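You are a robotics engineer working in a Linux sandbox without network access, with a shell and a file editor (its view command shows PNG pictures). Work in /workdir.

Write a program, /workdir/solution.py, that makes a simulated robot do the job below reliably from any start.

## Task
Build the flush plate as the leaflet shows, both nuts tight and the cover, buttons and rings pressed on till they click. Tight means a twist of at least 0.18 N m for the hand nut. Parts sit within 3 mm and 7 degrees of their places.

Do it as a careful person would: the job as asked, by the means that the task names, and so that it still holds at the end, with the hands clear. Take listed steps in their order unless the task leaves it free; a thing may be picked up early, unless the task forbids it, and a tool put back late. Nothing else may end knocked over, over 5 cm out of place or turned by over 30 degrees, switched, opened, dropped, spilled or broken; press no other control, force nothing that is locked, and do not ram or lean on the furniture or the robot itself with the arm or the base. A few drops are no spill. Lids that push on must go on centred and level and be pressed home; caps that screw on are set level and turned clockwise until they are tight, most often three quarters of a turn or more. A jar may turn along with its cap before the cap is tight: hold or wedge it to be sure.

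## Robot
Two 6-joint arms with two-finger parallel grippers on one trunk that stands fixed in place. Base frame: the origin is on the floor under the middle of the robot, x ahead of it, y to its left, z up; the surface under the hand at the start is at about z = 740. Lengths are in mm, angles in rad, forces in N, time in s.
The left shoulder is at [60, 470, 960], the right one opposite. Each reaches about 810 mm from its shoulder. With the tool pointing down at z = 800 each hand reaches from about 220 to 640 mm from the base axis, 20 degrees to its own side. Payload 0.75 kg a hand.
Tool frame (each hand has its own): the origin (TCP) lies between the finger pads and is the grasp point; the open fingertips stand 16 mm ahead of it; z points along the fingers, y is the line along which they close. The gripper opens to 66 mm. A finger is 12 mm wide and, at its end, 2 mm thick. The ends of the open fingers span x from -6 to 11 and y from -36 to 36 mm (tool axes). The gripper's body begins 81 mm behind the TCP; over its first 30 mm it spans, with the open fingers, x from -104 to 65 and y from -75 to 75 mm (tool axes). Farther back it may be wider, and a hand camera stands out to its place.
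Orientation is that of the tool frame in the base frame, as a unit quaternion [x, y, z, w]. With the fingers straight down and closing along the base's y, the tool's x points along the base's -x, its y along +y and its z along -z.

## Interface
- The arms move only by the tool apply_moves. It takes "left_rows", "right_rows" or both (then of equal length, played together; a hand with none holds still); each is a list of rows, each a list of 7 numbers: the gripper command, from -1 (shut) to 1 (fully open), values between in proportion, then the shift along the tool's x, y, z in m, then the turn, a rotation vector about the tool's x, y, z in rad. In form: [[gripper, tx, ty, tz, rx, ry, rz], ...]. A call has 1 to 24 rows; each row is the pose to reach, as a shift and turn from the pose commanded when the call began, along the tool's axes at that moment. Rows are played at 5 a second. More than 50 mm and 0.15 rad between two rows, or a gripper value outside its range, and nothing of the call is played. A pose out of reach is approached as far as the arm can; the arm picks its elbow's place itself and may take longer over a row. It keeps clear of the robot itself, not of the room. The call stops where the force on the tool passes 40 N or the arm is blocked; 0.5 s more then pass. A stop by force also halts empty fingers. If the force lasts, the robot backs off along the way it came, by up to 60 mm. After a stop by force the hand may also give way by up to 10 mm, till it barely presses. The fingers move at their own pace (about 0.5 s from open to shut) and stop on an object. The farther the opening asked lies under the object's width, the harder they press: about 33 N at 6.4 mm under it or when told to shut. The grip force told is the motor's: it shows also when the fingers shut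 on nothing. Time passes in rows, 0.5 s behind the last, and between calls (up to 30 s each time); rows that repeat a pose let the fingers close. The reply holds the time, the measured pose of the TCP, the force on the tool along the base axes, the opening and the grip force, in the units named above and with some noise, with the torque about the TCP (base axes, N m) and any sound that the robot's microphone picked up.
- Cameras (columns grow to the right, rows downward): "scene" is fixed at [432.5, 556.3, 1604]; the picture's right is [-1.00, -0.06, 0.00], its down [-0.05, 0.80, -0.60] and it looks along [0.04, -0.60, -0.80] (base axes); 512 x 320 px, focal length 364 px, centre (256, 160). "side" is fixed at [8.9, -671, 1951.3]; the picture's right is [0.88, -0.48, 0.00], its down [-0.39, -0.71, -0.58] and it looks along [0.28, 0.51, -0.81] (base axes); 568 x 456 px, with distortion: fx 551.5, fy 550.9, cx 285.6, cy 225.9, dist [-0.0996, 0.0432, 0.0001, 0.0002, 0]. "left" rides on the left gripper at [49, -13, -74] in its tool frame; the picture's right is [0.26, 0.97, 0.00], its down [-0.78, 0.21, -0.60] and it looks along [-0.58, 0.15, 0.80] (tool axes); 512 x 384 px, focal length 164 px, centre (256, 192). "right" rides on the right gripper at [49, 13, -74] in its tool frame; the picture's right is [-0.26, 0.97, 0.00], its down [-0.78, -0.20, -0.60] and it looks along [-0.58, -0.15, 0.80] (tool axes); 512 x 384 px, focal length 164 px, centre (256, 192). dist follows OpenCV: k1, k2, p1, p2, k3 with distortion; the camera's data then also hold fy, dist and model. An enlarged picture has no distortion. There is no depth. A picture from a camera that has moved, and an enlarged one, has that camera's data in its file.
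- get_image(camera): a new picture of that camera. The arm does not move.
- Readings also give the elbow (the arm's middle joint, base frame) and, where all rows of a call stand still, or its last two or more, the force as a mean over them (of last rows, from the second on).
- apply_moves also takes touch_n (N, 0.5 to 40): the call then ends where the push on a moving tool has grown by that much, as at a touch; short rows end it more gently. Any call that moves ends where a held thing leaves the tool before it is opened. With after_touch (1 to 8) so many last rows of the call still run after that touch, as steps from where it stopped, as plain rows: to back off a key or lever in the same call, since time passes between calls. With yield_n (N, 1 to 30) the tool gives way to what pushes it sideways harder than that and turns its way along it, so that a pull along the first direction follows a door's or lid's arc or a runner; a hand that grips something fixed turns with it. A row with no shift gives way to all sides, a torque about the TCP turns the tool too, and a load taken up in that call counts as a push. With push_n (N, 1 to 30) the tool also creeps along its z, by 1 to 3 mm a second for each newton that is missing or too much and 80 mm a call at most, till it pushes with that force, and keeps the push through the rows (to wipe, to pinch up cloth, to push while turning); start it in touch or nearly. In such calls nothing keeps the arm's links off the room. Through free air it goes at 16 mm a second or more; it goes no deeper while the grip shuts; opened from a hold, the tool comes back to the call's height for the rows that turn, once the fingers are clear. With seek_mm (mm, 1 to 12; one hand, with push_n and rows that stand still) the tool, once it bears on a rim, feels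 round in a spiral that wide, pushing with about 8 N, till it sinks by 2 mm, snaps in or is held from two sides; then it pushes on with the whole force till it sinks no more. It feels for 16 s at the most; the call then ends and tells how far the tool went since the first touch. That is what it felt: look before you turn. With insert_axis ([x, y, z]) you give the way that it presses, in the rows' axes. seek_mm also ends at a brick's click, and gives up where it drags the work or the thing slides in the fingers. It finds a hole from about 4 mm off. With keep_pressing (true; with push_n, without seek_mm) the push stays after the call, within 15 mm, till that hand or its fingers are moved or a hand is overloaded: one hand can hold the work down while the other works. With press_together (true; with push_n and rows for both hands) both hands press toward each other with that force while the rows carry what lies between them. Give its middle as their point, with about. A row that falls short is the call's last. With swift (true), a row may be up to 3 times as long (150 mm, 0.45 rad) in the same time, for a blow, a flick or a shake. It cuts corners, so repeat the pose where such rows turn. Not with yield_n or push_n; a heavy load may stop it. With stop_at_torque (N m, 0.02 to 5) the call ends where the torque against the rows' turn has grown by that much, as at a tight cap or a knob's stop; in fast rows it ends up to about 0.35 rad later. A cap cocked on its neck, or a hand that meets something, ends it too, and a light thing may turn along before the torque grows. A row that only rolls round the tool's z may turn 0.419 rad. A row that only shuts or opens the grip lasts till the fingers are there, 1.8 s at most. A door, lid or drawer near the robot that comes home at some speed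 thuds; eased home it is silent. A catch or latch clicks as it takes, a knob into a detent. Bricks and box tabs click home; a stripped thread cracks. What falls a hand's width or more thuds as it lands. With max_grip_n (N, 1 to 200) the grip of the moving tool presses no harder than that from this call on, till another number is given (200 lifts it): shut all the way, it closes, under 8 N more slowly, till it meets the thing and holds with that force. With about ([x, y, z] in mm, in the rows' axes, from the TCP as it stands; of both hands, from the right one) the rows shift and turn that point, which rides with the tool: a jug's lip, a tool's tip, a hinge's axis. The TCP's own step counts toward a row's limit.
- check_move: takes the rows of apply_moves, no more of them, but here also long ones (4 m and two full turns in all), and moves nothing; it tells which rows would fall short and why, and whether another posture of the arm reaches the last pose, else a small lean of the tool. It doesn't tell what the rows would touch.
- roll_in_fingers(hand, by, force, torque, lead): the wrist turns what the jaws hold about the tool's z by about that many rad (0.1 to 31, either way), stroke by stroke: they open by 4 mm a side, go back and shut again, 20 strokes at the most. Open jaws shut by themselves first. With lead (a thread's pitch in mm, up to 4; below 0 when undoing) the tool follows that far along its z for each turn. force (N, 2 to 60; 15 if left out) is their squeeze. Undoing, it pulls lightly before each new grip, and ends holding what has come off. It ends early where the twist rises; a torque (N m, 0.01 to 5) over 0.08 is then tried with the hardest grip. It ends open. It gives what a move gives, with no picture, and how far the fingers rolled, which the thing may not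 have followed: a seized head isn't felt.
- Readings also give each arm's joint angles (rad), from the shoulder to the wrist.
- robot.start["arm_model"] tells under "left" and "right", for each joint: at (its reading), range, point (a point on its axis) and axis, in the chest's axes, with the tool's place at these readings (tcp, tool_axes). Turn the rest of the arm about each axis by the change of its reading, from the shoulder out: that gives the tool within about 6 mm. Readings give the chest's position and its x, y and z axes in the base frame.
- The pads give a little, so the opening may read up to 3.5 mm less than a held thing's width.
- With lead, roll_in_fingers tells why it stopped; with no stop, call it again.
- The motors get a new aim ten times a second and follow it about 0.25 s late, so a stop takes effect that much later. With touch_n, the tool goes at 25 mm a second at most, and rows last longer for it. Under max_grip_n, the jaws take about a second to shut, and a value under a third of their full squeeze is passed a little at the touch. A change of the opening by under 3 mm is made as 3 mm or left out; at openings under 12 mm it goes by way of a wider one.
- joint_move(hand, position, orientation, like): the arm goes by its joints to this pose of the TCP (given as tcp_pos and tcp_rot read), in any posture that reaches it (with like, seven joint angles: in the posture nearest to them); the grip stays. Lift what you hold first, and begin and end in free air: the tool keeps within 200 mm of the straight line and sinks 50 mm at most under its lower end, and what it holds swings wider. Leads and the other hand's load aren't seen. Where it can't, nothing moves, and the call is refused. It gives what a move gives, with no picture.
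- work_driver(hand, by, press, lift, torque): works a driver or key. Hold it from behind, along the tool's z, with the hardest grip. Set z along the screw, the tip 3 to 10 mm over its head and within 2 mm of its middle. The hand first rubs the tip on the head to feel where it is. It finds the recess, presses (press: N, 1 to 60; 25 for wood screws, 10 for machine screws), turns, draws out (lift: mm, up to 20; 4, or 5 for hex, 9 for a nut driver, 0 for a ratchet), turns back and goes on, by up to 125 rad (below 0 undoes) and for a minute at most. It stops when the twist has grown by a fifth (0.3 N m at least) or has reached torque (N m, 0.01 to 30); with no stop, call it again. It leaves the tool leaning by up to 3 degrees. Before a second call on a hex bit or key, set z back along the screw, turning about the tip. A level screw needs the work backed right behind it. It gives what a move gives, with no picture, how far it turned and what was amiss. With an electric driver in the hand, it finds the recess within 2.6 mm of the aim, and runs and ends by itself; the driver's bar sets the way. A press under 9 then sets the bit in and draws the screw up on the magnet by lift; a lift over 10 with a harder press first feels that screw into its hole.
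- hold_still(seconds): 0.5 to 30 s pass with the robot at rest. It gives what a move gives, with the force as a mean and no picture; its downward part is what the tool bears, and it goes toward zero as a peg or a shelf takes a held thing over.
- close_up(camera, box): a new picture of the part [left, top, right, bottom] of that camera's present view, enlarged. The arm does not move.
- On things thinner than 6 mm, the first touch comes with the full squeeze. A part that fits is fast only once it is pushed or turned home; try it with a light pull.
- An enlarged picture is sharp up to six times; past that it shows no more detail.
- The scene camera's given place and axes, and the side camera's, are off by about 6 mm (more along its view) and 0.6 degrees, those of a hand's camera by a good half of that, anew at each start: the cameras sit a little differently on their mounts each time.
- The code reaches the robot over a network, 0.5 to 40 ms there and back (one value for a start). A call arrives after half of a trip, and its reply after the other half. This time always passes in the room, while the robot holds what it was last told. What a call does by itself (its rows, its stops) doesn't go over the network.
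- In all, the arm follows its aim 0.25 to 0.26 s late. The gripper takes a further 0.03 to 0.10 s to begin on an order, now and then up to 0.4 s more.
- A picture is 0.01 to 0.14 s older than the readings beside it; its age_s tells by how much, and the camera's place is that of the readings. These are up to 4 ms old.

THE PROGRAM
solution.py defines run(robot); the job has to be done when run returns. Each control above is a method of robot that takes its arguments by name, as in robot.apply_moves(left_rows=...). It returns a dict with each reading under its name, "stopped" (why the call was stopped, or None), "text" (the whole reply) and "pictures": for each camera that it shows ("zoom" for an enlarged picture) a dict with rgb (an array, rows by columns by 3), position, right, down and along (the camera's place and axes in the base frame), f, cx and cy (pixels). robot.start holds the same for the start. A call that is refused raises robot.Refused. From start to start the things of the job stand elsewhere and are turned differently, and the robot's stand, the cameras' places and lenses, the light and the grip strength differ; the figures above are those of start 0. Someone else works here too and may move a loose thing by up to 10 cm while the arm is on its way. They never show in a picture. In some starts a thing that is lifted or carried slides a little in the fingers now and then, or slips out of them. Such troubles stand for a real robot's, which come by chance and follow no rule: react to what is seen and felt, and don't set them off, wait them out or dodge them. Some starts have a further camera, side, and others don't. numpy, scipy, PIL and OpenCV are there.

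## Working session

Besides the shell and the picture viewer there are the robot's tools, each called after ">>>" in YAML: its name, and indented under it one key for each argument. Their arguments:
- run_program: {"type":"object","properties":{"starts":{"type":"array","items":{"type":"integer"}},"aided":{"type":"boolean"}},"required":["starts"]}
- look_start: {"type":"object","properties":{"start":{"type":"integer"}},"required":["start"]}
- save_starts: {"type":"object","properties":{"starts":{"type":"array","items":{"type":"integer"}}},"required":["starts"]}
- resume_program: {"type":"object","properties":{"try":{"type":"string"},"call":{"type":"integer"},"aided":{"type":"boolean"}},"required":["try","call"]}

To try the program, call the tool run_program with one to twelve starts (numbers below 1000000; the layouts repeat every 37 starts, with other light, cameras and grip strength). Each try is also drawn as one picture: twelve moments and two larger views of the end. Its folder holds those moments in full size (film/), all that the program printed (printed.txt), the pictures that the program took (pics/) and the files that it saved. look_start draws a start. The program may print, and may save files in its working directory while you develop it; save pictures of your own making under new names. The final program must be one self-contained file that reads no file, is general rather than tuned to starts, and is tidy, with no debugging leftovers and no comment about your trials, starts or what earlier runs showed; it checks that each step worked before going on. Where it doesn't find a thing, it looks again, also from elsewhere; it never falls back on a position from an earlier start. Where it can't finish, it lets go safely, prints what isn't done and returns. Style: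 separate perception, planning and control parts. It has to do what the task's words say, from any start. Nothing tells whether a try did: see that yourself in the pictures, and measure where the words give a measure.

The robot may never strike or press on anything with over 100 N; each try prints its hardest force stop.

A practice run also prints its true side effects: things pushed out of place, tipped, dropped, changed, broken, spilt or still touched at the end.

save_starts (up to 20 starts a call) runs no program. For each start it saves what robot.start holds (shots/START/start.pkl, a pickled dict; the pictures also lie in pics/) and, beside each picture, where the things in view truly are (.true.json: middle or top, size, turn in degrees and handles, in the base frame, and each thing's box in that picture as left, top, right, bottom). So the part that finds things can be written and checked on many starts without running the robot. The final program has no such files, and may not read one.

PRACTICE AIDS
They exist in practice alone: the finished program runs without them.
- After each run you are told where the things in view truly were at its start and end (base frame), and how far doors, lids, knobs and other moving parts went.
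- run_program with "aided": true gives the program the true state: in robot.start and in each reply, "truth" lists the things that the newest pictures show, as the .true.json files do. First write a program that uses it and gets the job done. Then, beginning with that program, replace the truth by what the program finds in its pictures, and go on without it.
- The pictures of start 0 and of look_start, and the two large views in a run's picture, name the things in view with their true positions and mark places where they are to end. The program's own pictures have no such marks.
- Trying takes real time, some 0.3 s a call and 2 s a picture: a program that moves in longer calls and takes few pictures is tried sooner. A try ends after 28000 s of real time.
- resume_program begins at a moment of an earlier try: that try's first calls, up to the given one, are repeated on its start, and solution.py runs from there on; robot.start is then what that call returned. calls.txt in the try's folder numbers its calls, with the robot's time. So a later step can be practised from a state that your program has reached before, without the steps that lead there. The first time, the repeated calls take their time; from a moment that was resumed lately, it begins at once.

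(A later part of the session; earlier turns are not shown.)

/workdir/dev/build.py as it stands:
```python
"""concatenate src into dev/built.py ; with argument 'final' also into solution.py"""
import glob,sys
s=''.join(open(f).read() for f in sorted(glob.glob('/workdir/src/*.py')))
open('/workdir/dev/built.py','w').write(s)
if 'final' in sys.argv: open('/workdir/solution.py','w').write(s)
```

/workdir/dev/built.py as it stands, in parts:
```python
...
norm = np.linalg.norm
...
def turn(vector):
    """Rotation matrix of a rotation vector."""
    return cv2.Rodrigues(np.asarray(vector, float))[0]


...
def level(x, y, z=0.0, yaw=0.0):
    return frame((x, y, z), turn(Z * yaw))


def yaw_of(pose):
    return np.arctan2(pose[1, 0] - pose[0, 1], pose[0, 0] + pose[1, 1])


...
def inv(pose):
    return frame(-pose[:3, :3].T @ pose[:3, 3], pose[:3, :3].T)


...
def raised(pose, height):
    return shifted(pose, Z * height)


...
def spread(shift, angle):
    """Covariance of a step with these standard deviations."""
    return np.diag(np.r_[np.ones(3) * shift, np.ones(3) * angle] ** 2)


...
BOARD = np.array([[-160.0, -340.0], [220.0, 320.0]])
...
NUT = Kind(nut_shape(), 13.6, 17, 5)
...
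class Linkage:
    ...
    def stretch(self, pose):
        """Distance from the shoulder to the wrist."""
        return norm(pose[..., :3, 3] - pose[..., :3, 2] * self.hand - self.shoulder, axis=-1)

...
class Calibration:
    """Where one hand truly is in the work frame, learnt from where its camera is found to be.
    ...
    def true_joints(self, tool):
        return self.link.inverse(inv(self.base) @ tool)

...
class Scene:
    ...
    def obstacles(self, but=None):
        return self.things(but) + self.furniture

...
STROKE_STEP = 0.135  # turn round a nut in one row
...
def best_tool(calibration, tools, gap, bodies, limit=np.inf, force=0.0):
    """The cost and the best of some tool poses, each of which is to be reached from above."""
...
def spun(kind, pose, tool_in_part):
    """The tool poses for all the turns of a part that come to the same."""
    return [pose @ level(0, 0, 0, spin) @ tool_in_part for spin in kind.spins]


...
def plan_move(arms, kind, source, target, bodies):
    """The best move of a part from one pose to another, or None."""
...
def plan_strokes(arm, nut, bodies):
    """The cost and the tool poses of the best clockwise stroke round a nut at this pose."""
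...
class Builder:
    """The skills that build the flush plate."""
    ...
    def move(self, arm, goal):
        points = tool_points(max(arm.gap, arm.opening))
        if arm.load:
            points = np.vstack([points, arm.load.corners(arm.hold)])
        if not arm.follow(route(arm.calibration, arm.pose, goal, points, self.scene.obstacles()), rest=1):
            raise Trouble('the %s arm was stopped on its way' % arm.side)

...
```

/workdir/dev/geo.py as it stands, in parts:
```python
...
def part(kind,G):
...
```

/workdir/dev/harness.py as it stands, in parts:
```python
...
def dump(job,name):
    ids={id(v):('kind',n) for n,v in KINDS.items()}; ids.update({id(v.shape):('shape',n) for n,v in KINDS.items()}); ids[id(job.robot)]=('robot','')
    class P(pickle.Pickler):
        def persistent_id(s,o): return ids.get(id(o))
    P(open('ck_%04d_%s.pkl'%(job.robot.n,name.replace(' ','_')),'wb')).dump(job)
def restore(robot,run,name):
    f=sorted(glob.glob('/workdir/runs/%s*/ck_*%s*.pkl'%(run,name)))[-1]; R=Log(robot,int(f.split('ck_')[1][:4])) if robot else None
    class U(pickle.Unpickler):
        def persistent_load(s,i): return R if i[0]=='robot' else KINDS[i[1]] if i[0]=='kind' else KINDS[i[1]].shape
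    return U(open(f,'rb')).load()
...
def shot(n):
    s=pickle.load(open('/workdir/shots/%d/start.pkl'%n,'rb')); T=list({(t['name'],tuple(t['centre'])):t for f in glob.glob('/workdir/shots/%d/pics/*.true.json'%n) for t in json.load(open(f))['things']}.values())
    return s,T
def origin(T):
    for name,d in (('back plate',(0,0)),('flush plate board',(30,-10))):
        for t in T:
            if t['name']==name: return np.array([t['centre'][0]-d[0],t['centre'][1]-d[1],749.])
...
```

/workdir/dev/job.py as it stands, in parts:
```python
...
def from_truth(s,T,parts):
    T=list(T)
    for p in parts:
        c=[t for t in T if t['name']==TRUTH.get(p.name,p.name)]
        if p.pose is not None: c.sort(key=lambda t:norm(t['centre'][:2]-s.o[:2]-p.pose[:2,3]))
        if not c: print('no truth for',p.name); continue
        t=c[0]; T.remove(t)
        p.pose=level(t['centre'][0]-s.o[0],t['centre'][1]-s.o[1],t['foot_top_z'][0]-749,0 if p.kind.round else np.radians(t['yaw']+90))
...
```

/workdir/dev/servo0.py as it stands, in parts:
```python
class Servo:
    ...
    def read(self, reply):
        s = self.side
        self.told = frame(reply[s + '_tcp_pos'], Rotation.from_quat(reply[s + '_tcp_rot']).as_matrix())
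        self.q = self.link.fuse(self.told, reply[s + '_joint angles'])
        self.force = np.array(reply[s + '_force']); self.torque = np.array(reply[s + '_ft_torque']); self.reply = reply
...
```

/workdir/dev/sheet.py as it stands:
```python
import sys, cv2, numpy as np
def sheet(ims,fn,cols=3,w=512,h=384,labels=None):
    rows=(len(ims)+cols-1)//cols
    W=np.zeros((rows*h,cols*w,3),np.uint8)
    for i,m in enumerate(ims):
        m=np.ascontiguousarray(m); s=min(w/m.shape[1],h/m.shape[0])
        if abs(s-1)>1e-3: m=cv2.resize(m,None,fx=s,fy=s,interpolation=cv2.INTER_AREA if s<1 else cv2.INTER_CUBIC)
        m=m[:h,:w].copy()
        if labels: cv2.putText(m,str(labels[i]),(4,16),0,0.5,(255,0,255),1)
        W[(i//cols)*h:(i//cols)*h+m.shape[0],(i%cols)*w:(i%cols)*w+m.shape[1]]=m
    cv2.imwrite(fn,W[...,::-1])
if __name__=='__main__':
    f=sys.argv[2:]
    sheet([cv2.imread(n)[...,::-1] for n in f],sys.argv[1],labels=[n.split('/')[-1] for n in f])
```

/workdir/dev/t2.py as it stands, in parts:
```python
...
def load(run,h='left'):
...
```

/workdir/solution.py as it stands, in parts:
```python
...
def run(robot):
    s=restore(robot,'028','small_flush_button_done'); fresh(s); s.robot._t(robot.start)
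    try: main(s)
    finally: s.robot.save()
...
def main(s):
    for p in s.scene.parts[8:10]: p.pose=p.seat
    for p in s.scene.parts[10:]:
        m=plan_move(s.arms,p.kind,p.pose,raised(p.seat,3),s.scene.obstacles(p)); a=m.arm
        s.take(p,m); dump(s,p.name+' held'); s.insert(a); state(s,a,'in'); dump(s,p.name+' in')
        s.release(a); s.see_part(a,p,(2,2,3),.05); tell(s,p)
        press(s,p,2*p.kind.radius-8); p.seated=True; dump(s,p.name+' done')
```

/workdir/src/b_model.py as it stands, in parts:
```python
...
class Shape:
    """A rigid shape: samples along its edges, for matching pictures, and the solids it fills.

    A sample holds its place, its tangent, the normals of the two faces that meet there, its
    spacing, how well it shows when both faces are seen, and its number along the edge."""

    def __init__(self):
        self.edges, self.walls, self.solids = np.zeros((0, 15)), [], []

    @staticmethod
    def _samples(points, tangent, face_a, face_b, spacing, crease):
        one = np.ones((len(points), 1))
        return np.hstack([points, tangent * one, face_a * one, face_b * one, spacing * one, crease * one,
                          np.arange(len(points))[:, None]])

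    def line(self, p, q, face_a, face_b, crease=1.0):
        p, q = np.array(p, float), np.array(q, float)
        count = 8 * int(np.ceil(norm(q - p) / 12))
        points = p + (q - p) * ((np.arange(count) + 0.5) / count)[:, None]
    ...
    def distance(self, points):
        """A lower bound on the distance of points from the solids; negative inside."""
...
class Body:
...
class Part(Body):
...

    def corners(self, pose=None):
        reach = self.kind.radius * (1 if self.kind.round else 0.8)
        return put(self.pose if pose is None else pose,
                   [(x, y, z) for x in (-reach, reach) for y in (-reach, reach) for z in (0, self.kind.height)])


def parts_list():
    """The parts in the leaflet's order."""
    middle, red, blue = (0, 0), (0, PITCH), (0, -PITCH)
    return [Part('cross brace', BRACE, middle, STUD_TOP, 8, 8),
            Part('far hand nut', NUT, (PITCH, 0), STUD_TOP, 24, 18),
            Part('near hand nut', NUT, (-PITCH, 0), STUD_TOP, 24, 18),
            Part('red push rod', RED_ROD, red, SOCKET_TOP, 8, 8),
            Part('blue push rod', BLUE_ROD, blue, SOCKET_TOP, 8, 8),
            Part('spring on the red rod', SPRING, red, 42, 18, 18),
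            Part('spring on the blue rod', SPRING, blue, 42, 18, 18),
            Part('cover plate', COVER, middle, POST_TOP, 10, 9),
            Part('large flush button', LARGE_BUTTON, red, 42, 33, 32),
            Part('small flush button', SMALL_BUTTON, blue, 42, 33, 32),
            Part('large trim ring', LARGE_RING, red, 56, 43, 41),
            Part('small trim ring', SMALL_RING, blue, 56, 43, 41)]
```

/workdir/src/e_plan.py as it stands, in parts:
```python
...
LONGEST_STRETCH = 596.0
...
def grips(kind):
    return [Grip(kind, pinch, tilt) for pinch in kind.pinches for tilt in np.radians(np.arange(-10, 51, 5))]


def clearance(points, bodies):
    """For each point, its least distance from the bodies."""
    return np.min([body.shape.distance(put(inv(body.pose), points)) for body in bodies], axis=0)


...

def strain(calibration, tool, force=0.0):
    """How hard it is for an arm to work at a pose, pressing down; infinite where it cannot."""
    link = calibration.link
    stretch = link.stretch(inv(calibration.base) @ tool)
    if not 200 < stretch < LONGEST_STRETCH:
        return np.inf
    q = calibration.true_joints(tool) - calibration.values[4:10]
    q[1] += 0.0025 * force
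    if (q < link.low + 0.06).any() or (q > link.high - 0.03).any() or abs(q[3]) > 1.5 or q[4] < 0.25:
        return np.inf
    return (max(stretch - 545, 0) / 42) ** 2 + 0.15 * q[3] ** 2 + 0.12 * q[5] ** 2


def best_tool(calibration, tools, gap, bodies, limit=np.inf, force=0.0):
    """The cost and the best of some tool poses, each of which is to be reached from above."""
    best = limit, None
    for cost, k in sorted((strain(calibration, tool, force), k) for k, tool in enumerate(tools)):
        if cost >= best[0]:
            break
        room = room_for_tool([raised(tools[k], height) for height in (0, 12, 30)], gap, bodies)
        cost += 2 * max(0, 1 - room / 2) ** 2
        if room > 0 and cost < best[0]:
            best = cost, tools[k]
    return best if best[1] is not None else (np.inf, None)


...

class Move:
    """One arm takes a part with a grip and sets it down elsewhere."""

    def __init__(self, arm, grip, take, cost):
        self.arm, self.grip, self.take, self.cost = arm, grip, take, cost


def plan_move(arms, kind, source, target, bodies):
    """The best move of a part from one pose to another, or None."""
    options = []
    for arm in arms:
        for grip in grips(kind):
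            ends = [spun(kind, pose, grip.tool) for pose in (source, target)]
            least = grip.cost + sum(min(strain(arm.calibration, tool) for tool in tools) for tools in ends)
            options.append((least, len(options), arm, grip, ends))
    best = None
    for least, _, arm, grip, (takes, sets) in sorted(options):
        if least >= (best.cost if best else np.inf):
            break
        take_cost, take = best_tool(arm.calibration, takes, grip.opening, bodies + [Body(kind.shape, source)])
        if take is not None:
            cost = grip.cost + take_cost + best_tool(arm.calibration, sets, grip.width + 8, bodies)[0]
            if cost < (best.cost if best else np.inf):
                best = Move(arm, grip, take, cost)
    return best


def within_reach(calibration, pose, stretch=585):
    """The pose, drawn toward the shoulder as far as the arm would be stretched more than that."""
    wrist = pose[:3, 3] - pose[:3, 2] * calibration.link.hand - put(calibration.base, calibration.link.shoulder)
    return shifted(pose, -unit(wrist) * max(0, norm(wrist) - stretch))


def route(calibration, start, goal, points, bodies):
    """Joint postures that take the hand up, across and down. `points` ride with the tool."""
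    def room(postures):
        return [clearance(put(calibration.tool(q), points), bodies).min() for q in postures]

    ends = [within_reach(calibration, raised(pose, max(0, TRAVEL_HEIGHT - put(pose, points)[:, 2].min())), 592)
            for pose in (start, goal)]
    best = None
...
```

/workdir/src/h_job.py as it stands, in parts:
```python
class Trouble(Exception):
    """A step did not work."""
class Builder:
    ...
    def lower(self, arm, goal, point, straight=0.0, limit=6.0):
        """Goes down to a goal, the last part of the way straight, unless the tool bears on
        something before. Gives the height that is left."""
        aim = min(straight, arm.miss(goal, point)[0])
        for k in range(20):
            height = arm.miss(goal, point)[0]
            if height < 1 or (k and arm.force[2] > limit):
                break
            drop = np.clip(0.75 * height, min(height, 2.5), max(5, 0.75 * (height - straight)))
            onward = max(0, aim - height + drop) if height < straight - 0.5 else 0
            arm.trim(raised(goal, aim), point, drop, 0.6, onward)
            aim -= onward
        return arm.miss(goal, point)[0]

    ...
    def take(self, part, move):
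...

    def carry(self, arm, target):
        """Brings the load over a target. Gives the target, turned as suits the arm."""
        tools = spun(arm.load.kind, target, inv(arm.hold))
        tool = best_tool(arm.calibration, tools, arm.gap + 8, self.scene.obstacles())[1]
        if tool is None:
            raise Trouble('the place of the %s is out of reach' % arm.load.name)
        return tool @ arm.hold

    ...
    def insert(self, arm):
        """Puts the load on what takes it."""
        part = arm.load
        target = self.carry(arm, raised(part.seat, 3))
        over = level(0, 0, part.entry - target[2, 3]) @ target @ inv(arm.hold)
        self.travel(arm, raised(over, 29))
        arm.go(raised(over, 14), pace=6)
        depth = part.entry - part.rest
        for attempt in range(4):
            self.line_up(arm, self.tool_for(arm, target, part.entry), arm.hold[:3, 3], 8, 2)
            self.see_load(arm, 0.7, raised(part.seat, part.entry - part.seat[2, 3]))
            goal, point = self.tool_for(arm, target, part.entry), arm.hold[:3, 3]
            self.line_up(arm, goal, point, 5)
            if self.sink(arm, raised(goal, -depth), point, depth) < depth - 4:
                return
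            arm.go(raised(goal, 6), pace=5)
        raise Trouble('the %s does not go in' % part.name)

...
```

>>> resume_program:
  try: "028_start6"
  call: 330
  aided: true

```text
start 6: the program crashed; ended at 415 s after 14 calls; force stops 0; side effects: flush ring full is still touched; picture: runs/029_start6/film.png
truly, at the start (base frame, mm): cross brace middle [607.0, 255.0, 764.0], turned -90.0 degrees; red push rod middle [313.0, 49.0, 766.0], turned 58.0 degrees; return spring middle [385.0, 78.0, 756.0], turned -31.0 degrees; blue push rod middle [352.0, 35.0, 766.0], turned -9.0 degrees; return spring middle [366.0, 282.0, 756.0], turned -24.0 degrees; hand nut middle [517.0, 270.0, 757.0], turned -91.0 degrees; large flush button middle [344.0, -87.0, 761.0], turned -8.0 degrees; hand nut middle [476.0, 256.0, 757.0], turned 4.0 degrees; small flush button middle [320.0, -193.0, 761.0], turned -84.0 degrees; cover plate middle [496.0, -219.0, 767.0], turned -90.0 degrees; large trim ring middle [332.0, 143.0, 754.0], turned 99.0 degrees; small trim ring middle [326.0, -306.0, 754.0], turned 118.0 degrees; back plate middle [472.0, 15.0, 769.0], turned -90.0 degrees; flush plate board middle [502.0, 5.0, 749.0], turned -90.0 degrees; flush plate leaflet middle [634.0, -55.0, 897.0], turned -90.0 degrees; guest soap middle [385.0, -380.0, 751.0], turned -90.0 degrees
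truly, at the end (base frame, mm): hand nut middle [517.0, 270.0, 757.0], turned -91.0 degrees; large flush button middle [471.0, 57.0, 793.0], turned 8.0 degrees; hand nut middle [476.0, 256.0, 757.0], turned 4.0 degrees; small flush button middle [471.0, -27.0, 793.0], turned -83.0 degrees; cover plate middle [471.0, 15.0, 777.0], turned -90.0 degrees; large trim ring middle [333.0, 142.0, 782.0], turned 99.0 degrees; small trim ring middle [326.0, -306.0, 754.0], turned 118.0 degrees; back plate middle [471.0, 15.0, 769.0], turned -90.0 degrees; flush plate board middle [502.0, 5.0, 749.0], turned -90.0 degrees; guest soap middle [385.0, -380.0, 751.0], turned -90.0 degrees; green guest tray left front ear middle [372.0, -508.0, 741.0], turned to -0.0 degrees (shut 90.0, open 0.0); lip balm tin middle [468.0, -380.0, 750.0], turned -90.0 degrees; green guest tray left inner wall middle [448.0, -462.0, 741.0], turned to -0.0 degrees (shut 90.0, open 0.0); green guest tray left wall top middle [448.0, -485.0, 741.0], turned to -0.0 degrees (shut 90.0, open 0.0); green guest tray left outer wall middle [448.0, -508.0, 741.0], turned to 0.0 degrees (shut 90.0, open 0.0); flush plate leaflet middle [633.0, -55.0, 897.0], turned -90.0 degrees
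truly, parts that move: green guest tray left front ear turns from 90 (shut) to 0 (open) degrees: -0 at the start, -0 to -0 on the way, -0 at the end; green guest tray left inner wall turns from 90 (shut) to 0 (open) degrees: -0 at the start, -0 to -0 on the way, -0 at the end; green guest tray left wall top turns from 90 (shut) to 0 (open) degrees: -0 at the start, -0 to -0 on the way, -0 at the end; green guest tray left outer wall turns from 90 (shut) to 0 (open) degrees: 0 at the start, 0 to 0 on the way, 0 at the end
[330] TAKE large trim ring left tilt 10 w 59.2 cost 1.1
[335]   part large trim ring [ 0.01  0.    0.09 -0.26  0.23  0.  ] share 0.86 n 832 [-139.99  128.      0.09]
[337]     up 1 h 2.8 [  0.52  -0.62   0.    -2.49 -11.14  -3.97]
[340]     low 3 h -2.8 [  0.36  -1.6    0.    -8.06 -10.8   -3.57] Fz 2.1
[344]   held [-0.63  0.15  0.28  0.05 -3.03 -0.04] share 0.82 n 835 at [-138.61  126.61   28.22] axis [-5.82  6.42]
[344]   gap 57.8 32.7
Traceback (most recent call last):
  File "solution.py", line 5, in run
    try: main(s)
         ~~~~^^^
  File "solution.py", line 24, in main
    s.take(p,m); dump(s,p.name+' held'); s.insert(a); state(s,a,'in'); dump(s,p.name+' in')
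                                         ~~~~~~~~^^^
  File "/workdir/dev/built.py", line 1311, in insert
    target = self.carry(arm, raised(part.seat, 3))
  File "/workdir/dev/built.py", line 1296, in carry
    raise Trouble('the place of the %s is out of reach' % arm.load.name)
built.Trouble: the place of the large trim ring is out of reach
```

```bash
cd /workdir/runs/029*; head -30 printed.txt | cut -c1-200;  python ../../dev/sheet.py /tmp/a.jpg $(ls v*.jpg | tail -15)
```

```text
[330] TAKE large trim ring left tilt 10 w 59.2 cost 1.1
[335]   part large trim ring [ 0.01  0.    0.09 -0.26  0.23  0.  ] share 0.86 n 832 [-139.99  128.      0.09]
[337]     up 1 h 2.8 [  0.52  -0.62   0.    -2.49 -11.14  -3.97]
[340]     low 3 h -2.8 [  0.36  -1.6    0.    -8.06 -10.8   -3.57] Fz 2.1
[344]   held [-0.63  0.15  0.28  0.05 -3.03 -0.04] share 0.82 n 835 at [-138.61  126.61   28.22] axis [-5.82  6.42]
[344]   gap 57.8 32.7
Traceback (most recent call last):
  File "solution.py", line 5, in run
    try: main(s)
         ~~~~^^^
  File "solution.py", line 24, in main
    s.take(p,m); dump(s,p.name+' held'); s.insert(a); state(s,a,'in'); dump(s,p.name+' in')
                                         ~~~~~~~~^^^
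  File "/workdir/dev/built.py", line 1311, in insert
    target = self.carry(arm, raised(part.seat, 3))
  File "/workdir/dev/built.py", line 1296, in carry
    raise Trouble('the place of the %s is out of reach' % arm.load.name)
built.Trouble: the place of the large trim ring is out of reach
```

```bash
cd /workdir; python - <<'E'
s=open('src/h_job.py').read()
a=s.index("    def carry("); b=s.index("    @staticmethod\n    def tool_for")
s=s[:a]+'''    def choose_target(self, arm, place):
        """The place, turned as suits the arm and raised as far as the fingertips need."""
        for height in (0, 1.5, 3, 5, 8):
            tools = spun(arm.load.kind, raised(place, height), inv(arm.hold))
            tool = best_tool(arm.calibration, tools, arm.gap + 8, self.scene.obstacles())[1]
            if tool is not None:
                return tool @ arm.hold
        raise Trouble('the place of the %s is out of reach' % arm.load.name)

'''+s[b:]
s=s.replace("target = self.carry(arm, raised(part.seat, 3))","target = self.choose_target(arm, part.at(part.rest))")
s=s.replace("depth = part.entry - part.rest","depth = part.entry - target[2, 3]").replace("raised(part.seat, part.entry - part.seat[2, 3])","part.at(part.entry)")
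s=s.replace('''            if height < 1 or (k and arm.force[2] > limit):
                break
            drop = np.clip(0.75 * height, min(height, 2.5), max(5, 0.75 * (height - straight)))''','''            if height < 1.3 or (k and arm.force[2] > limit):
                break
            drop = np.clip(0.7 * height, min(height - 0.3, 2), max(5, 0.7 * (height - straight)))''')
open('src/h_job.py','w').write(s)
s=open('src/b_model.py').read()
s=s.replace('''    def corners(self, pose=None):''','''    def at(self, height):
        return raised(self.seat, height - self.seat[2, 3])

    def corners(self, pose=None):''').replace("56, 43, 41)","56, 42, 41)")
open('src/b_model.py','w').write(s)
s=open('solution.py').read()
s=s.replace("restore(robot,'028','small_flush_button_done')","restore(robot,'029','large_trim_ring_held')")
s=s.replace('''        m=plan_move(s.arms,p.kind,p.pose,raised(p.seat,3),s.scene.obstacles(p)); a=m.arm
        s.take(p,m); dump(s,p.name+' held'); s.insert(a)''','''        a=s.arms[0]
        if not a.load:
            m=plan_move(s.arms,p.kind,p.pose,raised(p.seat,3),s.scene.obstacles(p)); a=m.arm
            s.take(p,m); dump(s,p.name+' held')
        s.insert(a)''')
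open('solution.py','w').write(s)
E
python dev/build.py
```

```text
(no output)
```

>>> resume_program:
  try: "029_start6"
  call: 344
  aided: true

```text
start 6: the program ran to its end; ended at 493 s after 77 calls; force stops 0; side effects: none; picture: runs/030_start6/film.png
truly, at the start (base frame, mm): cross brace middle [607.0, 255.0, 764.0], turned -90.0 degrees; red push rod middle [313.0, 49.0, 766.0], turned 58.0 degrees; return spring middle [385.0, 78.0, 756.0], turned -31.0 degrees; blue push rod middle [352.0, 35.0, 766.0], turned -9.0 degrees; return spring middle [366.0, 282.0, 756.0], turned -24.0 degrees; hand nut middle [517.0, 270.0, 757.0], turned -91.0 degrees; large flush button middle [344.0, -87.0, 761.0], turned -8.0 degrees; hand nut middle [476.0, 256.0, 757.0], turned 4.0 degrees; small flush button middle [320.0, -193.0, 761.0], turned -84.0 degrees; cover plate middle [496.0, -219.0, 767.0], turned -90.0 degrees; large trim ring middle [332.0, 143.0, 754.0], turned 99.0 degrees; small trim ring middle [326.0, -306.0, 754.0], turned 118.0 degrees; back plate middle [472.0, 15.0, 769.0], turned -90.0 degrees; flush plate board middle [502.0, 5.0, 749.0], turned -90.0 degrees; flush plate leaflet middle [634.0, -55.0, 897.0], turned -90.0 degrees; guest soap middle [385.0, -380.0, 751.0], turned -90.0 degrees
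truly, at the end (base frame, mm): cross brace middle [471.0, 15.0, 762.0], turned -89.0 degrees; hand nut middle [517.0, 270.0, 757.0], turned -91.0 degrees; large flush button middle [471.0, 57.0, 793.0], turned 8.0 degrees; hand nut middle [476.0, 256.0, 757.0], turned 4.0 degrees; small flush button middle [471.0, -27.0, 793.0], turned -84.0 degrees; cover plate middle [471.0, 15.0, 777.0], turned -90.0 degrees; large trim ring middle [471.0, 57.0, 796.0], turned 99.0 degrees; small trim ring middle [471.0, -27.0, 796.0], turned 104.0 degrees; back plate middle [471.0, 15.0, 769.0], turned -90.0 degrees; flush plate board middle [502.0, 5.0, 749.0], turned -90.0 degrees; flush plate leaflet middle [633.0, -55.0, 897.0], turned -90.0 degrees; lip balm tin middle [468.0, -380.0, 750.0], turned -90.0 degrees; hand lotion middle [555.0, -380.0, 776.0], turned -90.0 degrees; guest soap middle [385.0, -380.0, 751.0], turned -90.0 degrees
truly, parts that move: green guest tray left front ear turns from 90 (shut) to 0 (open) degrees: -0 at the start, -0 to -0 on the way, -0 at the end; green guest tray left inner wall turns from 90 (shut) to 0 (open) degrees: -0 at the start, -0 to -0 on the way, -0 at the end; green guest tray left outer wall turns from 90 (shut) to 0 (open) degrees: 0 at the start, 0 to 0 on the way, 0 at the end; green guest tray front wall turns from 90 (shut) to 0 (open) degrees: -0 at the start, -0 to -0 on the way, -0 at the end; green guest tray left back ear turns from 90 (shut) to 0 (open) degrees: 0 at the start, 0 to 0 on the way, 0 at the end
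   truth large trim ring [-1. 42. 48.] 99.0 0 [42. 53.]
press left 10.000000000000012
      locate left [-0.02  0.13  0.09  0.81 -0.65 -0.46] share 0.90 n 526
[363]     up 2 h 1.8 [  0.47   0.17   0.   -10.21 -13.53   0.23]
[365]     press 4 [ 3.37 38.07 60.2 ] F [ 6.8 -6.5 11. ]
[366]     press 8 [ 3.36 38.21 60.2 ] F [ 7.1 -6.9 12.5]
[367]     press 12 [ 3.07 38.49 60.21] F [-2.2  1.3 15.6]
[368]     press 16 [ 2.71 39.03 59.71] F [-4.1  4.5 17.6]
   HEARD 'snap'
[369]     press 20 [ 2.95 38.84 58.72] F [-1.3  2.8 20.8]
[371]     eased [ 3.18 38.45 59.31] F [-9.6  9.4  0.7]
[374]   part large trim ring [ 0.19  0.03 -1.15 -0.44 -0.4  -0.  ] share 0.84 n 661 [ 0.13 41.98 40.95]
     truth large trim ring [-1. 42. 47.] 99.0 0 [41. 52.]
[374] TAKE small trim ring right tilt 15 w 47.3 cost 0.8
[379]   part small trim ring [ 0.07  0.22 -0.18 -0.81 -0.41  0.  ] share 0.88 n 767 [-145.93 -320.78   -0.18]
[382]     up 2 h 3.2 [ 0.53  0.78  0.    6.53 -8.37 -0.89]
[385]     low 3 h -0.7 [-0.34 -0.16  0.    6.49 -6.3   5.57] Fz 4.9
[389]   held [-1.66 -0.08 -0.03  3.12 -3.87 -0.95] share 0.86 n 807 at [-144.39 -317.61   30.91] axis [-13.08  -9.82]
[389]   gap 45.9 32.6
[392]     up 1 h 8.5 [ 0.72  0.2   0.    7.11 -8.89 -0.84]
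      locate right [-0.07  0.15 -0.15  0.32  2.02  1.73] share 0.77 n 1037
[395]   held [ 0.03 -0.    0.    0.42  0.42 -0.11] share 0.91 n 818 at [  0.59 -40.63  64.54] axis [-1.1  -2.44]
[396]     up 1 h 3.6 [ 0.41  0.38  0.    6.67 -7.53  0.78]
[399]     low 3 h 0.4 [-0.4   0.43  0.    7.36 -9.01 -1.11] Fz 2.9
[399]     in [ 0.4  -0.43 45.39] axis [9.01 7.36] F [0.4 0.  2.9]
[404]   part small trim ring [ 0.28  0.92 -3.29  6.03 -5.26 -0.  ] share 0.87 n 617 [  0.45 -41.73  41.9 ]
     truth small trim ring [ -1. -42.  48.] 104.0 0 [42. 53.]
press right 14.999999999999996
      locate right [ 0.05  0.2   0.02  0.72  0.09 -0.15] share 0.80 n 510
[410]     up 2 h 5.5 [ -0.12  -0.76   0.     5.19 -10.49   1.87]
[412]     press 4 [  2.45 -39.05  60.85] F [6.1 7.5 9.7]
[413]     press 8 [  2.35 -39.13  60.85] F [-2.5 -2.5 10.8]
[414]     press 12 [  1.99 -39.61  60.65] F [-1.1 -0.1 13.7]
[415]     press 16 [  2.08 -39.62  60.46] F [ 8.6  7.9 18.8]
   HEARD 'snap'
[416]     press 20 [  1.34 -40.33  59.74] F [-3.1 -3.2 20.2]
[418]     eased [  1.79 -39.89  60.14] F [-7.2 -8.4  3.6]
[421]   part small trim ring [ 0.02 -0.   -1.3   0.72 -0.57 -0.  ] share 0.89 n 602 [  0.47 -41.73  40.59]
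     truth small trim ring [ -1. -42.  47.] 104.0 0 [41. 52.]
```

```bash
cd /workdir/runs/030*; head -30 printed.txt | cut -c1-200;  python ../../dev/sheet.py /tmp/a.jpg $(ls v*.jpg | tail -12)
```

```text
[347]     up 1 h 4.8 [  0.66  -0.59   0.   -11.56  -7.5    0.47]
      locate left [-0.38 -0.31 -0.12  0.91 -2.42 -0.02] share 0.88 n 1023
[350]   held [ 0.01 -0.01  0.07  0.34 -0.31 -0.04] share 0.89 n 845 at [ 0.65 40.68 60.98] axis [ 0.74 -4.67]
[350]     up 0 h 5.0 [  0.23   0.43   0.   -10.71  -6.69   0.  ]
[352]     low 2 h 0.2 [-0.01 -0.55  0.   -6.47 -5.75 -0.05] Fz 1.9
[352]     in [ 0.01  0.55 47.18] axis [ 5.75 -6.47] F [ 0.4 -2.1  1.9]
[357]   part large trim ring [ 0.11 -0.26 -3.4  -4.01 -6.19 -0.  ] share 0.83 n 672 [-0.06 41.96 42.1 ]
     truth large trim ring [-1. 42. 48.] 99.0 0 [42. 53.]
press left 10.000000000000012
      locate left [-0.02  0.13  0.09  0.81 -0.65 -0.46] share 0.90 n 526
[363]     up 2 h 1.8 [  0.47   0.17   0.   -10.21 -13.53   0.23]
[365]     press 4 [ 3.37 38.07 60.2 ] F [ 6.8 -6.5 11. ]
[366]     press 8 [ 3.36 38.21 60.2 ] F [ 7.1 -6.9 12.5]
[367]     press 12 [ 3.07 38.49 60.21] F [-2.2  1.3 15.6]
[368]     press 16 [ 2.71 39.03 59.71] F [-4.1  4.5 17.6]
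   HEARD 'snap'
[369]     press 20 [ 2.95 38.84 58.72] F [-1.3  2.8 20.8]
[371]     eased [ 3.18 38.45 59.31] F [-9.6  9.4  0.7]
[374]   part large trim ring [ 0.19  0.03 -1.15 -0.44 -0.4  -0.  ] share 0.84 n 661 [ 0.13 41.98 40.95]
     truth large trim ring [-1. 42. 47.] 99.0 0 [41. 52.]
[374] TAKE small trim ring right tilt 15 w 47.3 cost 0.8
[379]   part small trim ring [ 0.07  0.22 -0.18 -0.81 -0.41  0.  ] share 0.88 n 767 [-145.93 -320.78   -0.18]
[382]     up 2 h 3.2 [ 0.53  0.78  0.    6.53 -8.37 -0.89]
[385]     low 3 h -0.7 [-0.34 -0.16  0.    6.49 -6.3   5.57] Fz 4.9
[389]   held [-1.66 -0.08 -0.03  3.12 -3.87 -0.95] share 0.86 n 807 at [-144.39 -317.61   30.91] axis [-13.08  -9.82]
[389]   gap 45.9 32.6
[392]     up 1 h 8.5 [ 0.72  0.2   0.    7.11 -8.89 -0.84]
      locate right [-0.07  0.15 -0.15  0.32  2.02  1.73] share 0.77 n 1037
[395]   held [ 0.03 -0.    0.    0.42  0.42 -0.11] share 0.91 n 818 at [  0.59 -40.63  64.54] axis [-1.1  -2.44]
[396]     up 1 h 3.6 [ 0.41  0.38  0.    6.67 -7.53  0.78]
```

View /tmp/a.jpg

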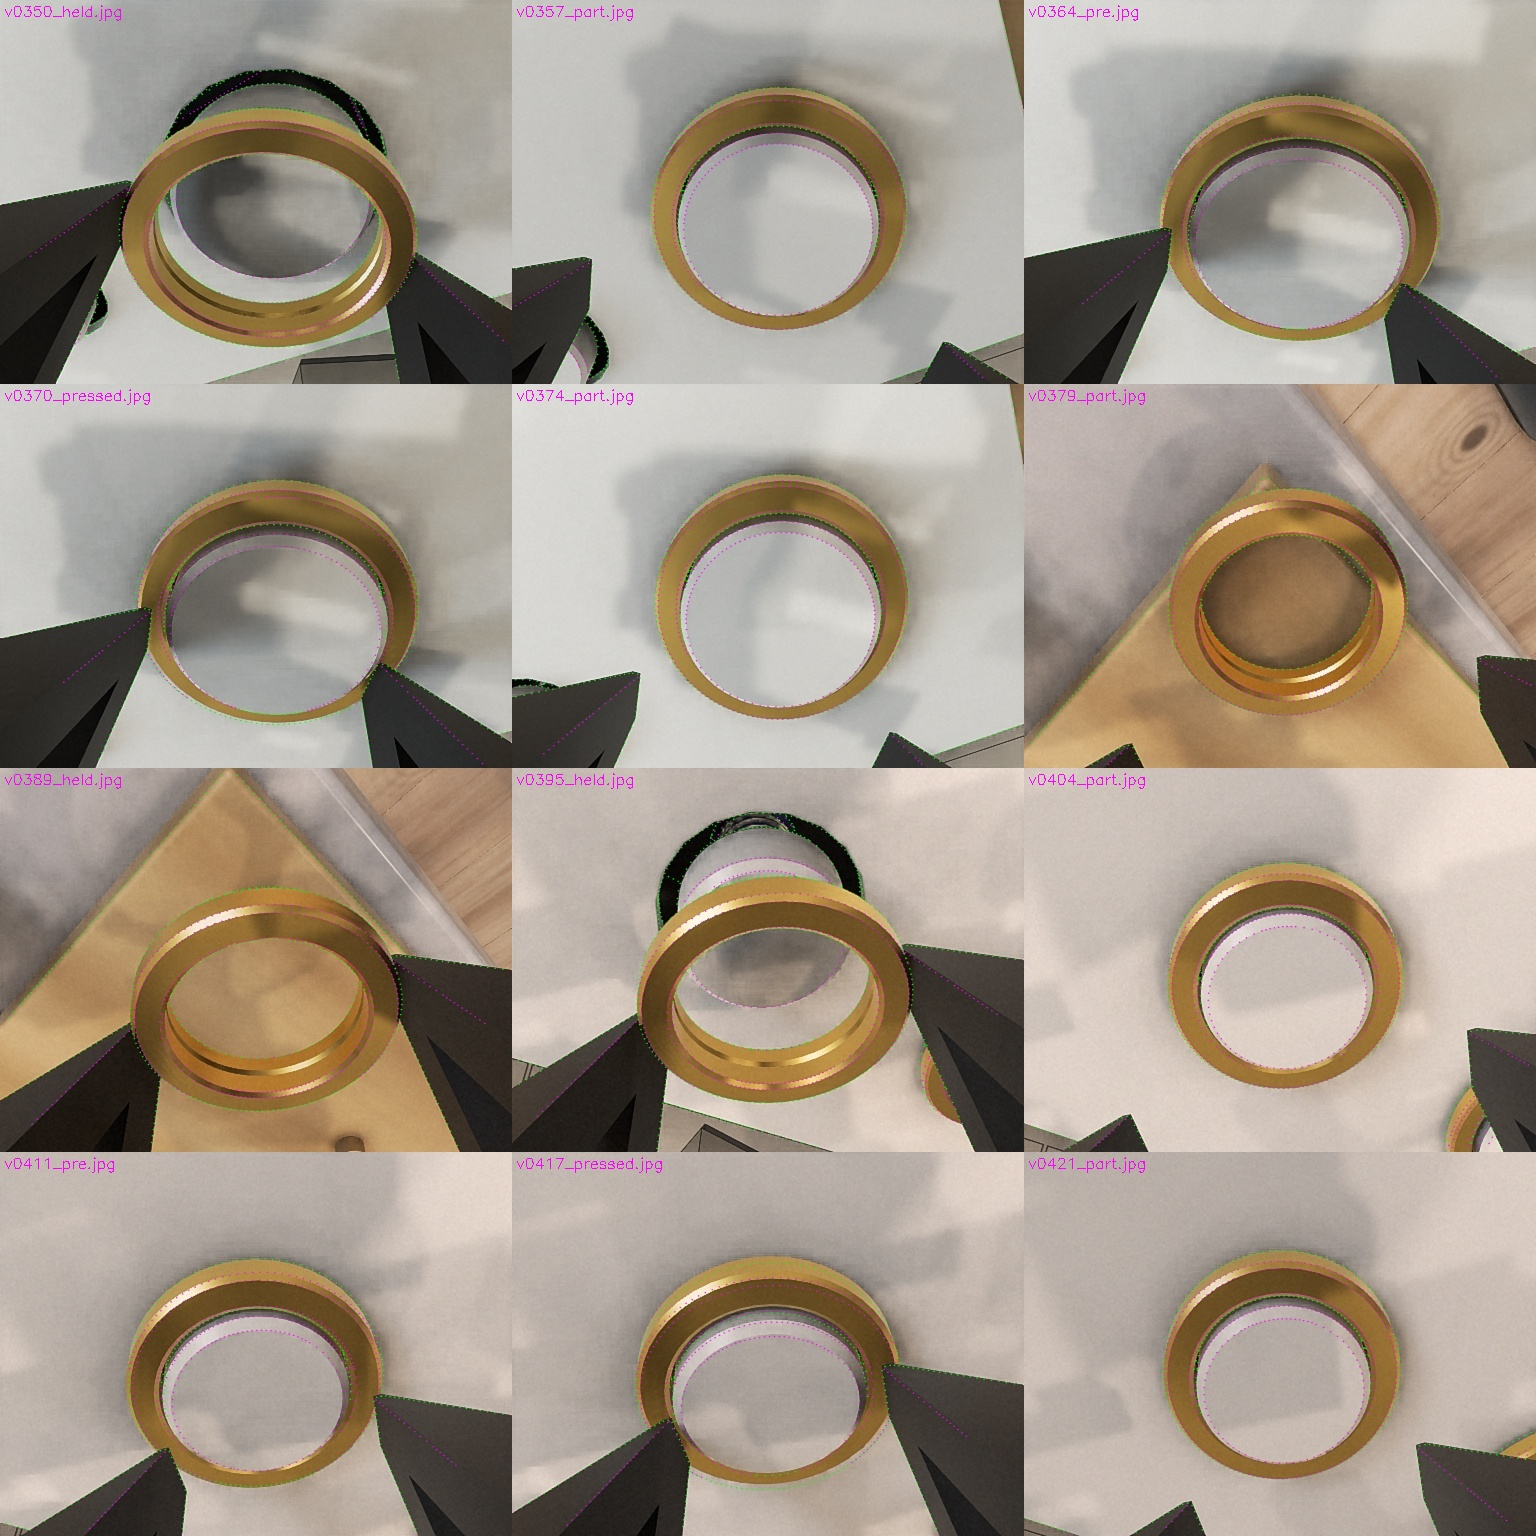

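```bash
cd /workdir; cat > dev/offline.py <<'E'
from harness import *
import job
def fake(n):
    st,T=shot(n); R=type('R',(),{'start':st,'n':0})(); s=Builder(R); s.o=origin(T)
    for a in s.arms: a.calibration=Calibration(a.link,level(*s.o),a.told_mount,spread(1,.01))
    job.from_truth(s,T,s.scene.parts); return s,T
if __name__=='__main__':
    for n in map(int,sys.argv[1:]):
        s,T=fake(n); out=[]; t=time.time()
        for p in s.scene.parts:
            if p.pose is None: out.append('?'); continue
            m=plan_move(s.arms,p.kind,p.pose,p.at(p.rest+(2 if 'ring' in p.name.split() else 0)),s.scene.obstacles(p))
            out.append('--' if m is None else '%s%d/%.1f'%(m.arm.side[0],round(np.degrees(m.grip.tilt)),m.cost))
            if p.kind is NUT:
                c=[plan_strokes(a,p.seat,s.scene.obstacles(p)) for a in s.arms]; k=int(c[1][0]<c[0][0]); tools=c[k][1]
                out.append('[%s %s]'%('lr'[k],tools and '%d %d'%(round(np.degrees(np.arccos(-tools[0][2,2]))),np.degrees(STROKE_STEP*(len(tools)-1)))))
            p.pose=p.seat
        print(n,s.o[:2],' '.join(out),'%.0fs'%(time.time()-t),flush=True)
E
cd dev; (python offline.py 0 1 2 3 4 5 6 7 8 9 10 11 > /tmp/o1 2>&1 &  python offline.py 12 13 14 15 16 17 18 19 20 21 22 23 > /tmp/o2 2>&1; wait); cat /tmp/o1 /tmp/o2
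```

```text
0 [472. -35.] l25/2.5 l30/1.7 [r 25 85] l20/0.4 [r 0 185] l15/0.5 r10/0.1 l20/0.3 l35/2.0 r15/0.5 r20/0.6 r10/0.1 l20/1.3 r10/0.5 4s
Traceback (most recent call last):
  File "/workdir/dev/offline.py", line 9, in <module>
    s,T=fake(n); out=[]; t=time.time()
        ~~~~^^^
  File "/workdir/dev/offline.py", line 5, in fake
    for a in s.arms: a.calibration=Calibration(a.link,level(*s.o),a.told_mount,spread(1,.01))
                                                      ~~~~~^^^^^^
TypeError: built.level() argument after * must be an iterable, not NoneType
12 [522. 115.] l10/1.0 l20/0.3 [l 20 108] l5/0.0 [l 0 185] l5/0.0 l15/0.3 l5/0.0 l15/0.3 -- l35/1.5 l15/0.3 l5/1.0 r45/3.0 3s
13 [522.  65.] l15/1.2 l25/0.6 [l 30 92] l10/0.1 [l 0 185] l10/0.1 l20/0.8 l10/0.1 l20/1.1 r30/3.3 l15/0.3 l25/0.6 l15/1.1 r35/2.1 3s
14 [572.  15.] l35/2.8 l45/2.7 [l 45 46] l30/0.7 [l 30 92] l30/0.8 l45/2.5 l25/1.0 l45/2.6 r30/3.0 l35/1.1 r30/1.5 l30/1.7 r35/2.2 2s
15 [472.  15.] l15/1.3 l20/0.9 [l 25 77] l10/0.1 [l 0 185] l20/0.4 l25/0.7 l10/0.1 l25/0.7 r25/1.6 l10/0.2 r15/0.2 l10/1.1 r15/0.7 4s
16 [522. -85.] -- -- [r 25 92] r10/0.1 [r 0 185] l35/1.5 -- l35/2.1 r35/1.1 r15/0.4 r20/0.5 r10/0.1 l35/2.7 r10/0.5 2s
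17 [472. -35.] l25/2.5 l35/1.9 [r 25 85] l20/0.4 [r 0 185] l25/0.5 l35/1.9 l20/0.4 l35/1.9 r15/0.5 r20/0.6 r10/0.1 l20/1.3 r10/0.5 3s
18 [472.  15.] l15/1.3 l25/0.6 [l 25 77] l10/0.2 [l 0 185] l10/0.1 r25/0.5 l10/0.1 l25/0.6 r25/1.6 l10/0.2 r15/0.2 l10/1.1 r15/0.7 4s
19 [422.  65.] l10/1.1 l10/0.1 [l 20 116] l0/0.0 [l 0 185] l0/0.0 l10/0.1 l0/0.0 l10/0.1 r10/2.6 l15/0.2 r20/0.3 l5/1.0 r15/0.9 5s
20 [522. -85.] -- r25/0.5 [r 25 92] l40/2.0 [r 0 185] r20/0.4 r10/0.1 l35/1.6 -- r15/0.4 r20/0.5 r10/0.1 l40/2.3 r10/0.5 3s
21 [422.  15.] l10/1.1 l15/0.3 [l 20 92] l5/0.0 [l 0 185] l5/0.0 l15/0.4 l5/0.0 l15/0.6 r20/0.9 l25/0.7 r10/0.1 l5/1.0 r10/0.5 5s
22 [522.  15.] l25/1.9 l35/1.2 [l 35 77] l20/0.3 [l 25 108] l20/0.3 r25/0.5 l15/0.5 l30/1.3 r20/2.2 l40/1.6 r20/0.7 l20/1.4 r20/1.2 2s
23 [422.  15.] l10/1.1 l15/0.3 [l 20 92] -- [l 0 185] l5/0.0 r10/0.1 l5/0.0 r10/0.1 r20/0.9 r20/0.8 r10/0.1 l5/1.0 r10/0.5 6s
```

```bash
cd /workdir; python - <<'E'
s=open('src/e_plan.py').read()
a=s.index("class Move:"); b=s.index("def within_reach")
s=s[:a]+'''class Move:
    """One arm takes a part with a grip, at the tool pose `take`, and sets it down at `place`."""

    def __init__(self, arm, grip, take, place, cost):
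        self.arm, self.grip, self.take, self.place, self.cost = arm, grip, take, place, cost


def plan_move(arms, kind, source, target, bodies):
    """The best move of a part from one pose to another, or None."""
    options = []
    for arm in arms:
        for grip in grips(kind):
            ends = [spun(kind, pose, grip.tool) for pose in (source, target)]
            least = grip.cost + sum(min(strain(arm.calibration, tool) for tool in tools) for tools in ends)
            options.append((least, len(options), arm, grip, ends))
    best = None
    for least, _, arm, grip, (takes, sets) in sorted(options):
        if least >= (best.cost if best else np.inf):
            break
        take_cost, take = best_tool(arm.calibration, takes, grip.opening, bodies + [Body(kind.shape, source)])
        if take is not None:
            cost = grip.cost + take_cost + best_tool(arm.calibration, sets, grip.width + 8, bodies)[0]
            if cost < (best.cost if best else np.inf):
                best = Move(arm, grip, take, target, cost)
    return best


def free_places(kind, bodies):
    """Poses in which a part can stand on the board, clear of everything."""
    def grid(low, high, spacing):
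        return np.stack(np.meshgrid(*[np.arange(a, b, spacing) for a, b in zip(low, high)], indexing='ij'), -1)

    corner, margin = BOARD[0] - 130, min(kind.radius + 5, 40)
    cells, spots = grid(corner, BOARD[1] + 130, 2.0), grid(BOARD[0] + margin, BOARD[1] - margin, 8.0).reshape(-1, 2)
    around = grid([-kind.radius] * 2, [kind.radius] * 2, 4.0).reshape(-1, 2)
    layers = []
    for height in (6.9, max(6.9, kind.height - 2)):
        room = clearance(np.c_[cells.reshape(-1, 2), np.full(cells.size // 2, height)], bodies).reshape(cells.shape[:2])
        layers.append((room, around[kind.shape.distance(np.c_[around, np.full(len(around), height)]) < 1.5]))
    places = []
    for yaw in np.arange(0, 2 * np.pi / len(kind.spins) - 0.01, np.pi / 12):
        free = np.ones(len(spots), bool)
        for room, solid in layers:
            covered = np.round((spots[:, None] + solid @ turn(Z * yaw)[:2, :2].T - corner) / 2).astype(int)
            free &= room[covered[..., 0], covered[..., 1]].min(1) > 6
        places += [level(x, y, 0, yaw) for x, y in spots[free]]
    return np.array(places).reshape(-1, 4, 4)


def plan_relay(arms, kind, source, target, bodies):
    """A move to a free place from which the part can be taken on to its target, or None."""
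    places = free_places(kind, bodies)
    costs = np.zeros(len(places))
    for end in (source, target):
        least = np.full(len(places), np.inf)
        for arm in arms:
            for grip in grips(kind):
                cost = grip.cost + best_tool(arm.calibration, spun(kind, end, grip.tool), grip.opening, bodies)[0]
                if np.isfinite(cost):
                    tools = spun(kind, inv(arm.calibration.base) @ places, grip.tool)
                    least = np.minimum(least, cost + stretch_strain(arm.link.stretch(np.array(tools))).min(0))
        costs += least
    relays = []
    for _ in range(30):
        if len(relays) >= 4 or not np.isfinite(costs).any():
            break
        place = places[costs.argmin()]
        costs[(norm(places[:, :3, 3] - place[:3, 3], axis=1) < 20) & (places[:, :3, 0] @ place[:3, 0] > 0.99)] = np.inf
        first = plan_move(arms, kind, source, place, bodies)
        second = first and plan_move(arms, kind, place, target, bodies)
        if second:
            first.cost += second.cost
            relays.append(first)
    return min(relays, key=lambda move: move.cost, default=None)


'''+s[b:]
a=s.index("def strain("); b=s.index("def best_tool")
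s=s[:a]+'''def stretch_strain(stretch):
    return np.where((stretch > 200) & (stretch < LONGEST_STRETCH), (np.maximum(stretch - 545, 0) / 42) ** 2, np.inf)


def strain(calibration, tool, force=0.0):
    """How hard it is for an arm to work at a pose, pressing down; infinite where it cannot."""
    link = calibration.link
    cost = float(stretch_strain(link.stretch(inv(calibration.base) @ tool)))
    if np.isinf(cost):
        return cost
    q = calibration.true_joints(tool) - calibration.values[4:10]
    q[1] += 0.0025 * force
    if (q < link.low + 0.06).any() or (q > link.high - 0.03).any() or abs(q[3]) > 1.5 or q[4] < 0.25:
        return np.inf
    return cost + 0.15 * q[3] ** 2 + 0.12 * q[5] ** 2


'''+s[b:]
open('src/e_plan.py','w').write(s)
E
python dev/build.py
cat > dev/offline.py <<'E'
from harness import *
import job
CENTRES={0:(472,-35),1:(472,65),2:(422,65),3:(422,-85),4:(522,65),5:(472,65),6:(472,15),7:(572,-35),8:(422,115),9:(472,-35),10:(472,15),11:(422,65),12:(522,115),13:(522,65),14:(572,15),15:(472,15),16:(522,-85),17:(472,-35),18:(472,15),19:(422,65),20:(522,-85),21:(422,15),22:(522,15),23:(422,15)}
def fake(n):
    st,T=shot(n); R=type('R',(),{'start':st,'n':0})(); s=Builder(R); s.o=np.array([*CENTRES[n],749.])
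    for a in s.arms: a.calibration=Calibration(a.link,level(*s.o),a.told_mount,spread(1,.01))
    job.from_truth(s,T,s.scene.parts); return s,T
def txt(m): return '--' if m is None else '%s%d/%.1f'%(m.arm.side[0],round(np.degrees(m.grip.tilt)),m.cost)
if __name__=='__main__':
    for n in map(int,sys.argv[1:]):
        s,T=fake(n); out=[]; t=time.time()
        for p in s.scene.parts:
            if p.pose is None: out.append('?'); continue
            args=s.arms,p.kind,p.pose,p.at(p.rest+(2 if 'ring' in p.name.split() else 0)),s.scene.obstacles(p)
            m=plan_move(*args); out.append(txt(m))
            if m is None:
                m=plan_relay(*args); out.append('{%s %s}'%(txt(m),m and np.round([*m.place[:2,3],np.degrees(yaw_of(m.place))])))
            if p.kind is NUT:
                c=[plan_strokes(a,p.seat,s.scene.obstacles(p)) for a in s.arms]; k=int(c[1][0]<c[0][0]); tools=c[k][1]
                out.append('[%s %s]'%('lr'[k],tools and '%d %d'%(round(np.degrees(np.arccos(-tools[0][2,2]))),np.degrees(STROKE_STEP*(len(tools)-1)))))
            p.pose=p.seat
        print(n,s.o[:2],' '.join(out),'%.0fs'%(time.time()-t),flush=True)
E
cd dev; export OMP_NUM_THREADS=1; (python offline.py 1 2 3 4 5 7 8 9 10 11 > /tmp/o1 2>&1 &  python offline.py 12 16 20 > /tmp/o2 2>&1; wait); cat /tmp/o1 /tmp/o2 | grep -v '^no truth'
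```

```text
1 [472.  65.] l10/1.0 l15/0.5 [l 20 100] l5/0.0 [l 0 185] l5/0.0 l15/0.3 l5/0.0 l15/0.3 r20/2.4 l5/0.1 l15/0.3 l5/1.0 r20/1.3 4s
2 [422.  65.] l10/1.1 l10/0.1 [l 20 116] l0/0.0 [l 0 185] l0/0.0 l10/0.1 l0/0.0 l10/0.1 r10/1.9 l10/0.2 r20/0.3 l5/1.0 r15/1.0 5s
3 [422. -85.] l35/3.8 r5/0.0 [r 20 123] r25/0.8 [r 0 185] r5/0.0 l40/2.1 r5/0.0 l40/2.3 r10/0.2 r5/0.1 r0/0.0 l20/1.4 r0/0.4 4s
4 [522.  65.] l15/1.2 l25/0.8 [l 30 92] l10/0.1 [l 0 185] l10/0.1 l25/0.6 l10/0.1 l25/0.8 r30/3.3 l10/0.2 l25/0.6 l10/1.1 r35/2.2 3s
5 [472.  65.] l10/1.0 l15/0.3 [l 20 100] l5/0.0 [l 0 185] l5/0.0 l15/0.2 l5/0.0 l15/0.2 r20/2.4 l5/0.1 r25/1.3 l5/1.0 r20/1.5 4s
7 [572. -35.] -- {-- None} r45/1.9 [r 45 61] l35/1.4 [r 30 92] l35/1.4 -- {l5/0.6 [-149.   79.    0.]} l35/1.9 -- {l5/0.7 [-146.   74.    0.]} r25/2.2 r40/2.2 r25/0.7 l40/2.3 r25/1.4 6s
8 [422. 115.] l10/1.0 l5/0.0 [l 20 139] -- {-- None} [l 0 185] l25/1.2 l0/0.0 l0/0.0 l0/0.0 r25/3.0 l0/0.1 l25/0.5 l0/0.9 r25/1.8 8s
9 [472. -35.] l25/2.5 l30/1.5 [r 25 85] r10/0.1 [r 0 185] l20/0.3 l35/1.7 l25/0.5 r30/1.0 r15/0.5 r20/0.6 r10/0.1 l20/1.3 r10/0.5 4s
10 [472.  15.] l15/1.3 l20/0.9 [l 25 77] l10/0.1 [l 0 185] l10/0.1 l20/0.9 l10/0.1 l25/0.6 r25/1.6 l25/0.7 r15/0.2 l10/1.1 r15/0.7 4s
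11 [422.  65.] l10/1.1 l10/0.1 [l 20 116] l0/0.0 [l 0 185] l0/0.0 l10/0.1 l0/0.0 l10/0.1 r10/1.9 l5/0.1 l15/0.2 l5/1.0 r15/0.8 5s
12 [522. 115.] l10/1.0 l20/0.3 [l 20 108] l5/0.0 [l 0 185] l5/0.0 l15/0.3 l5/0.0 l15/0.3 -- {r15/2.4 [-112. -164.   60.]} l35/1.5 l15/0.3 l5/1.0 r45/3.0 8s
16 [522. -85.] -- {l25/3.5 [-120.  124.   90.]} -- {l0/0.5 [-141.  143.    0.]} [r 25 92] r10/0.1 [r 0 185] l35/1.5 -- {l15/0.3 [-149.   79.    0.]} l35/2.1 r35/1.1 r15/0.4 r20/0.5 r10/0.1 l35/2.7 r10/0.5 8s
20 [522. -85.] -- {l25/6.5 [ 40. 276.   0.]} r25/0.5 [r 25 92] l40/2.0 [r 0 185] r20/0.4 r10/0.1 l35/1.6 -- {l10/0.2 [-146.   74.    0.]} r15/0.4 r20/0.5 r10/0.1 l40/2.3 r10/0.5 7s
```

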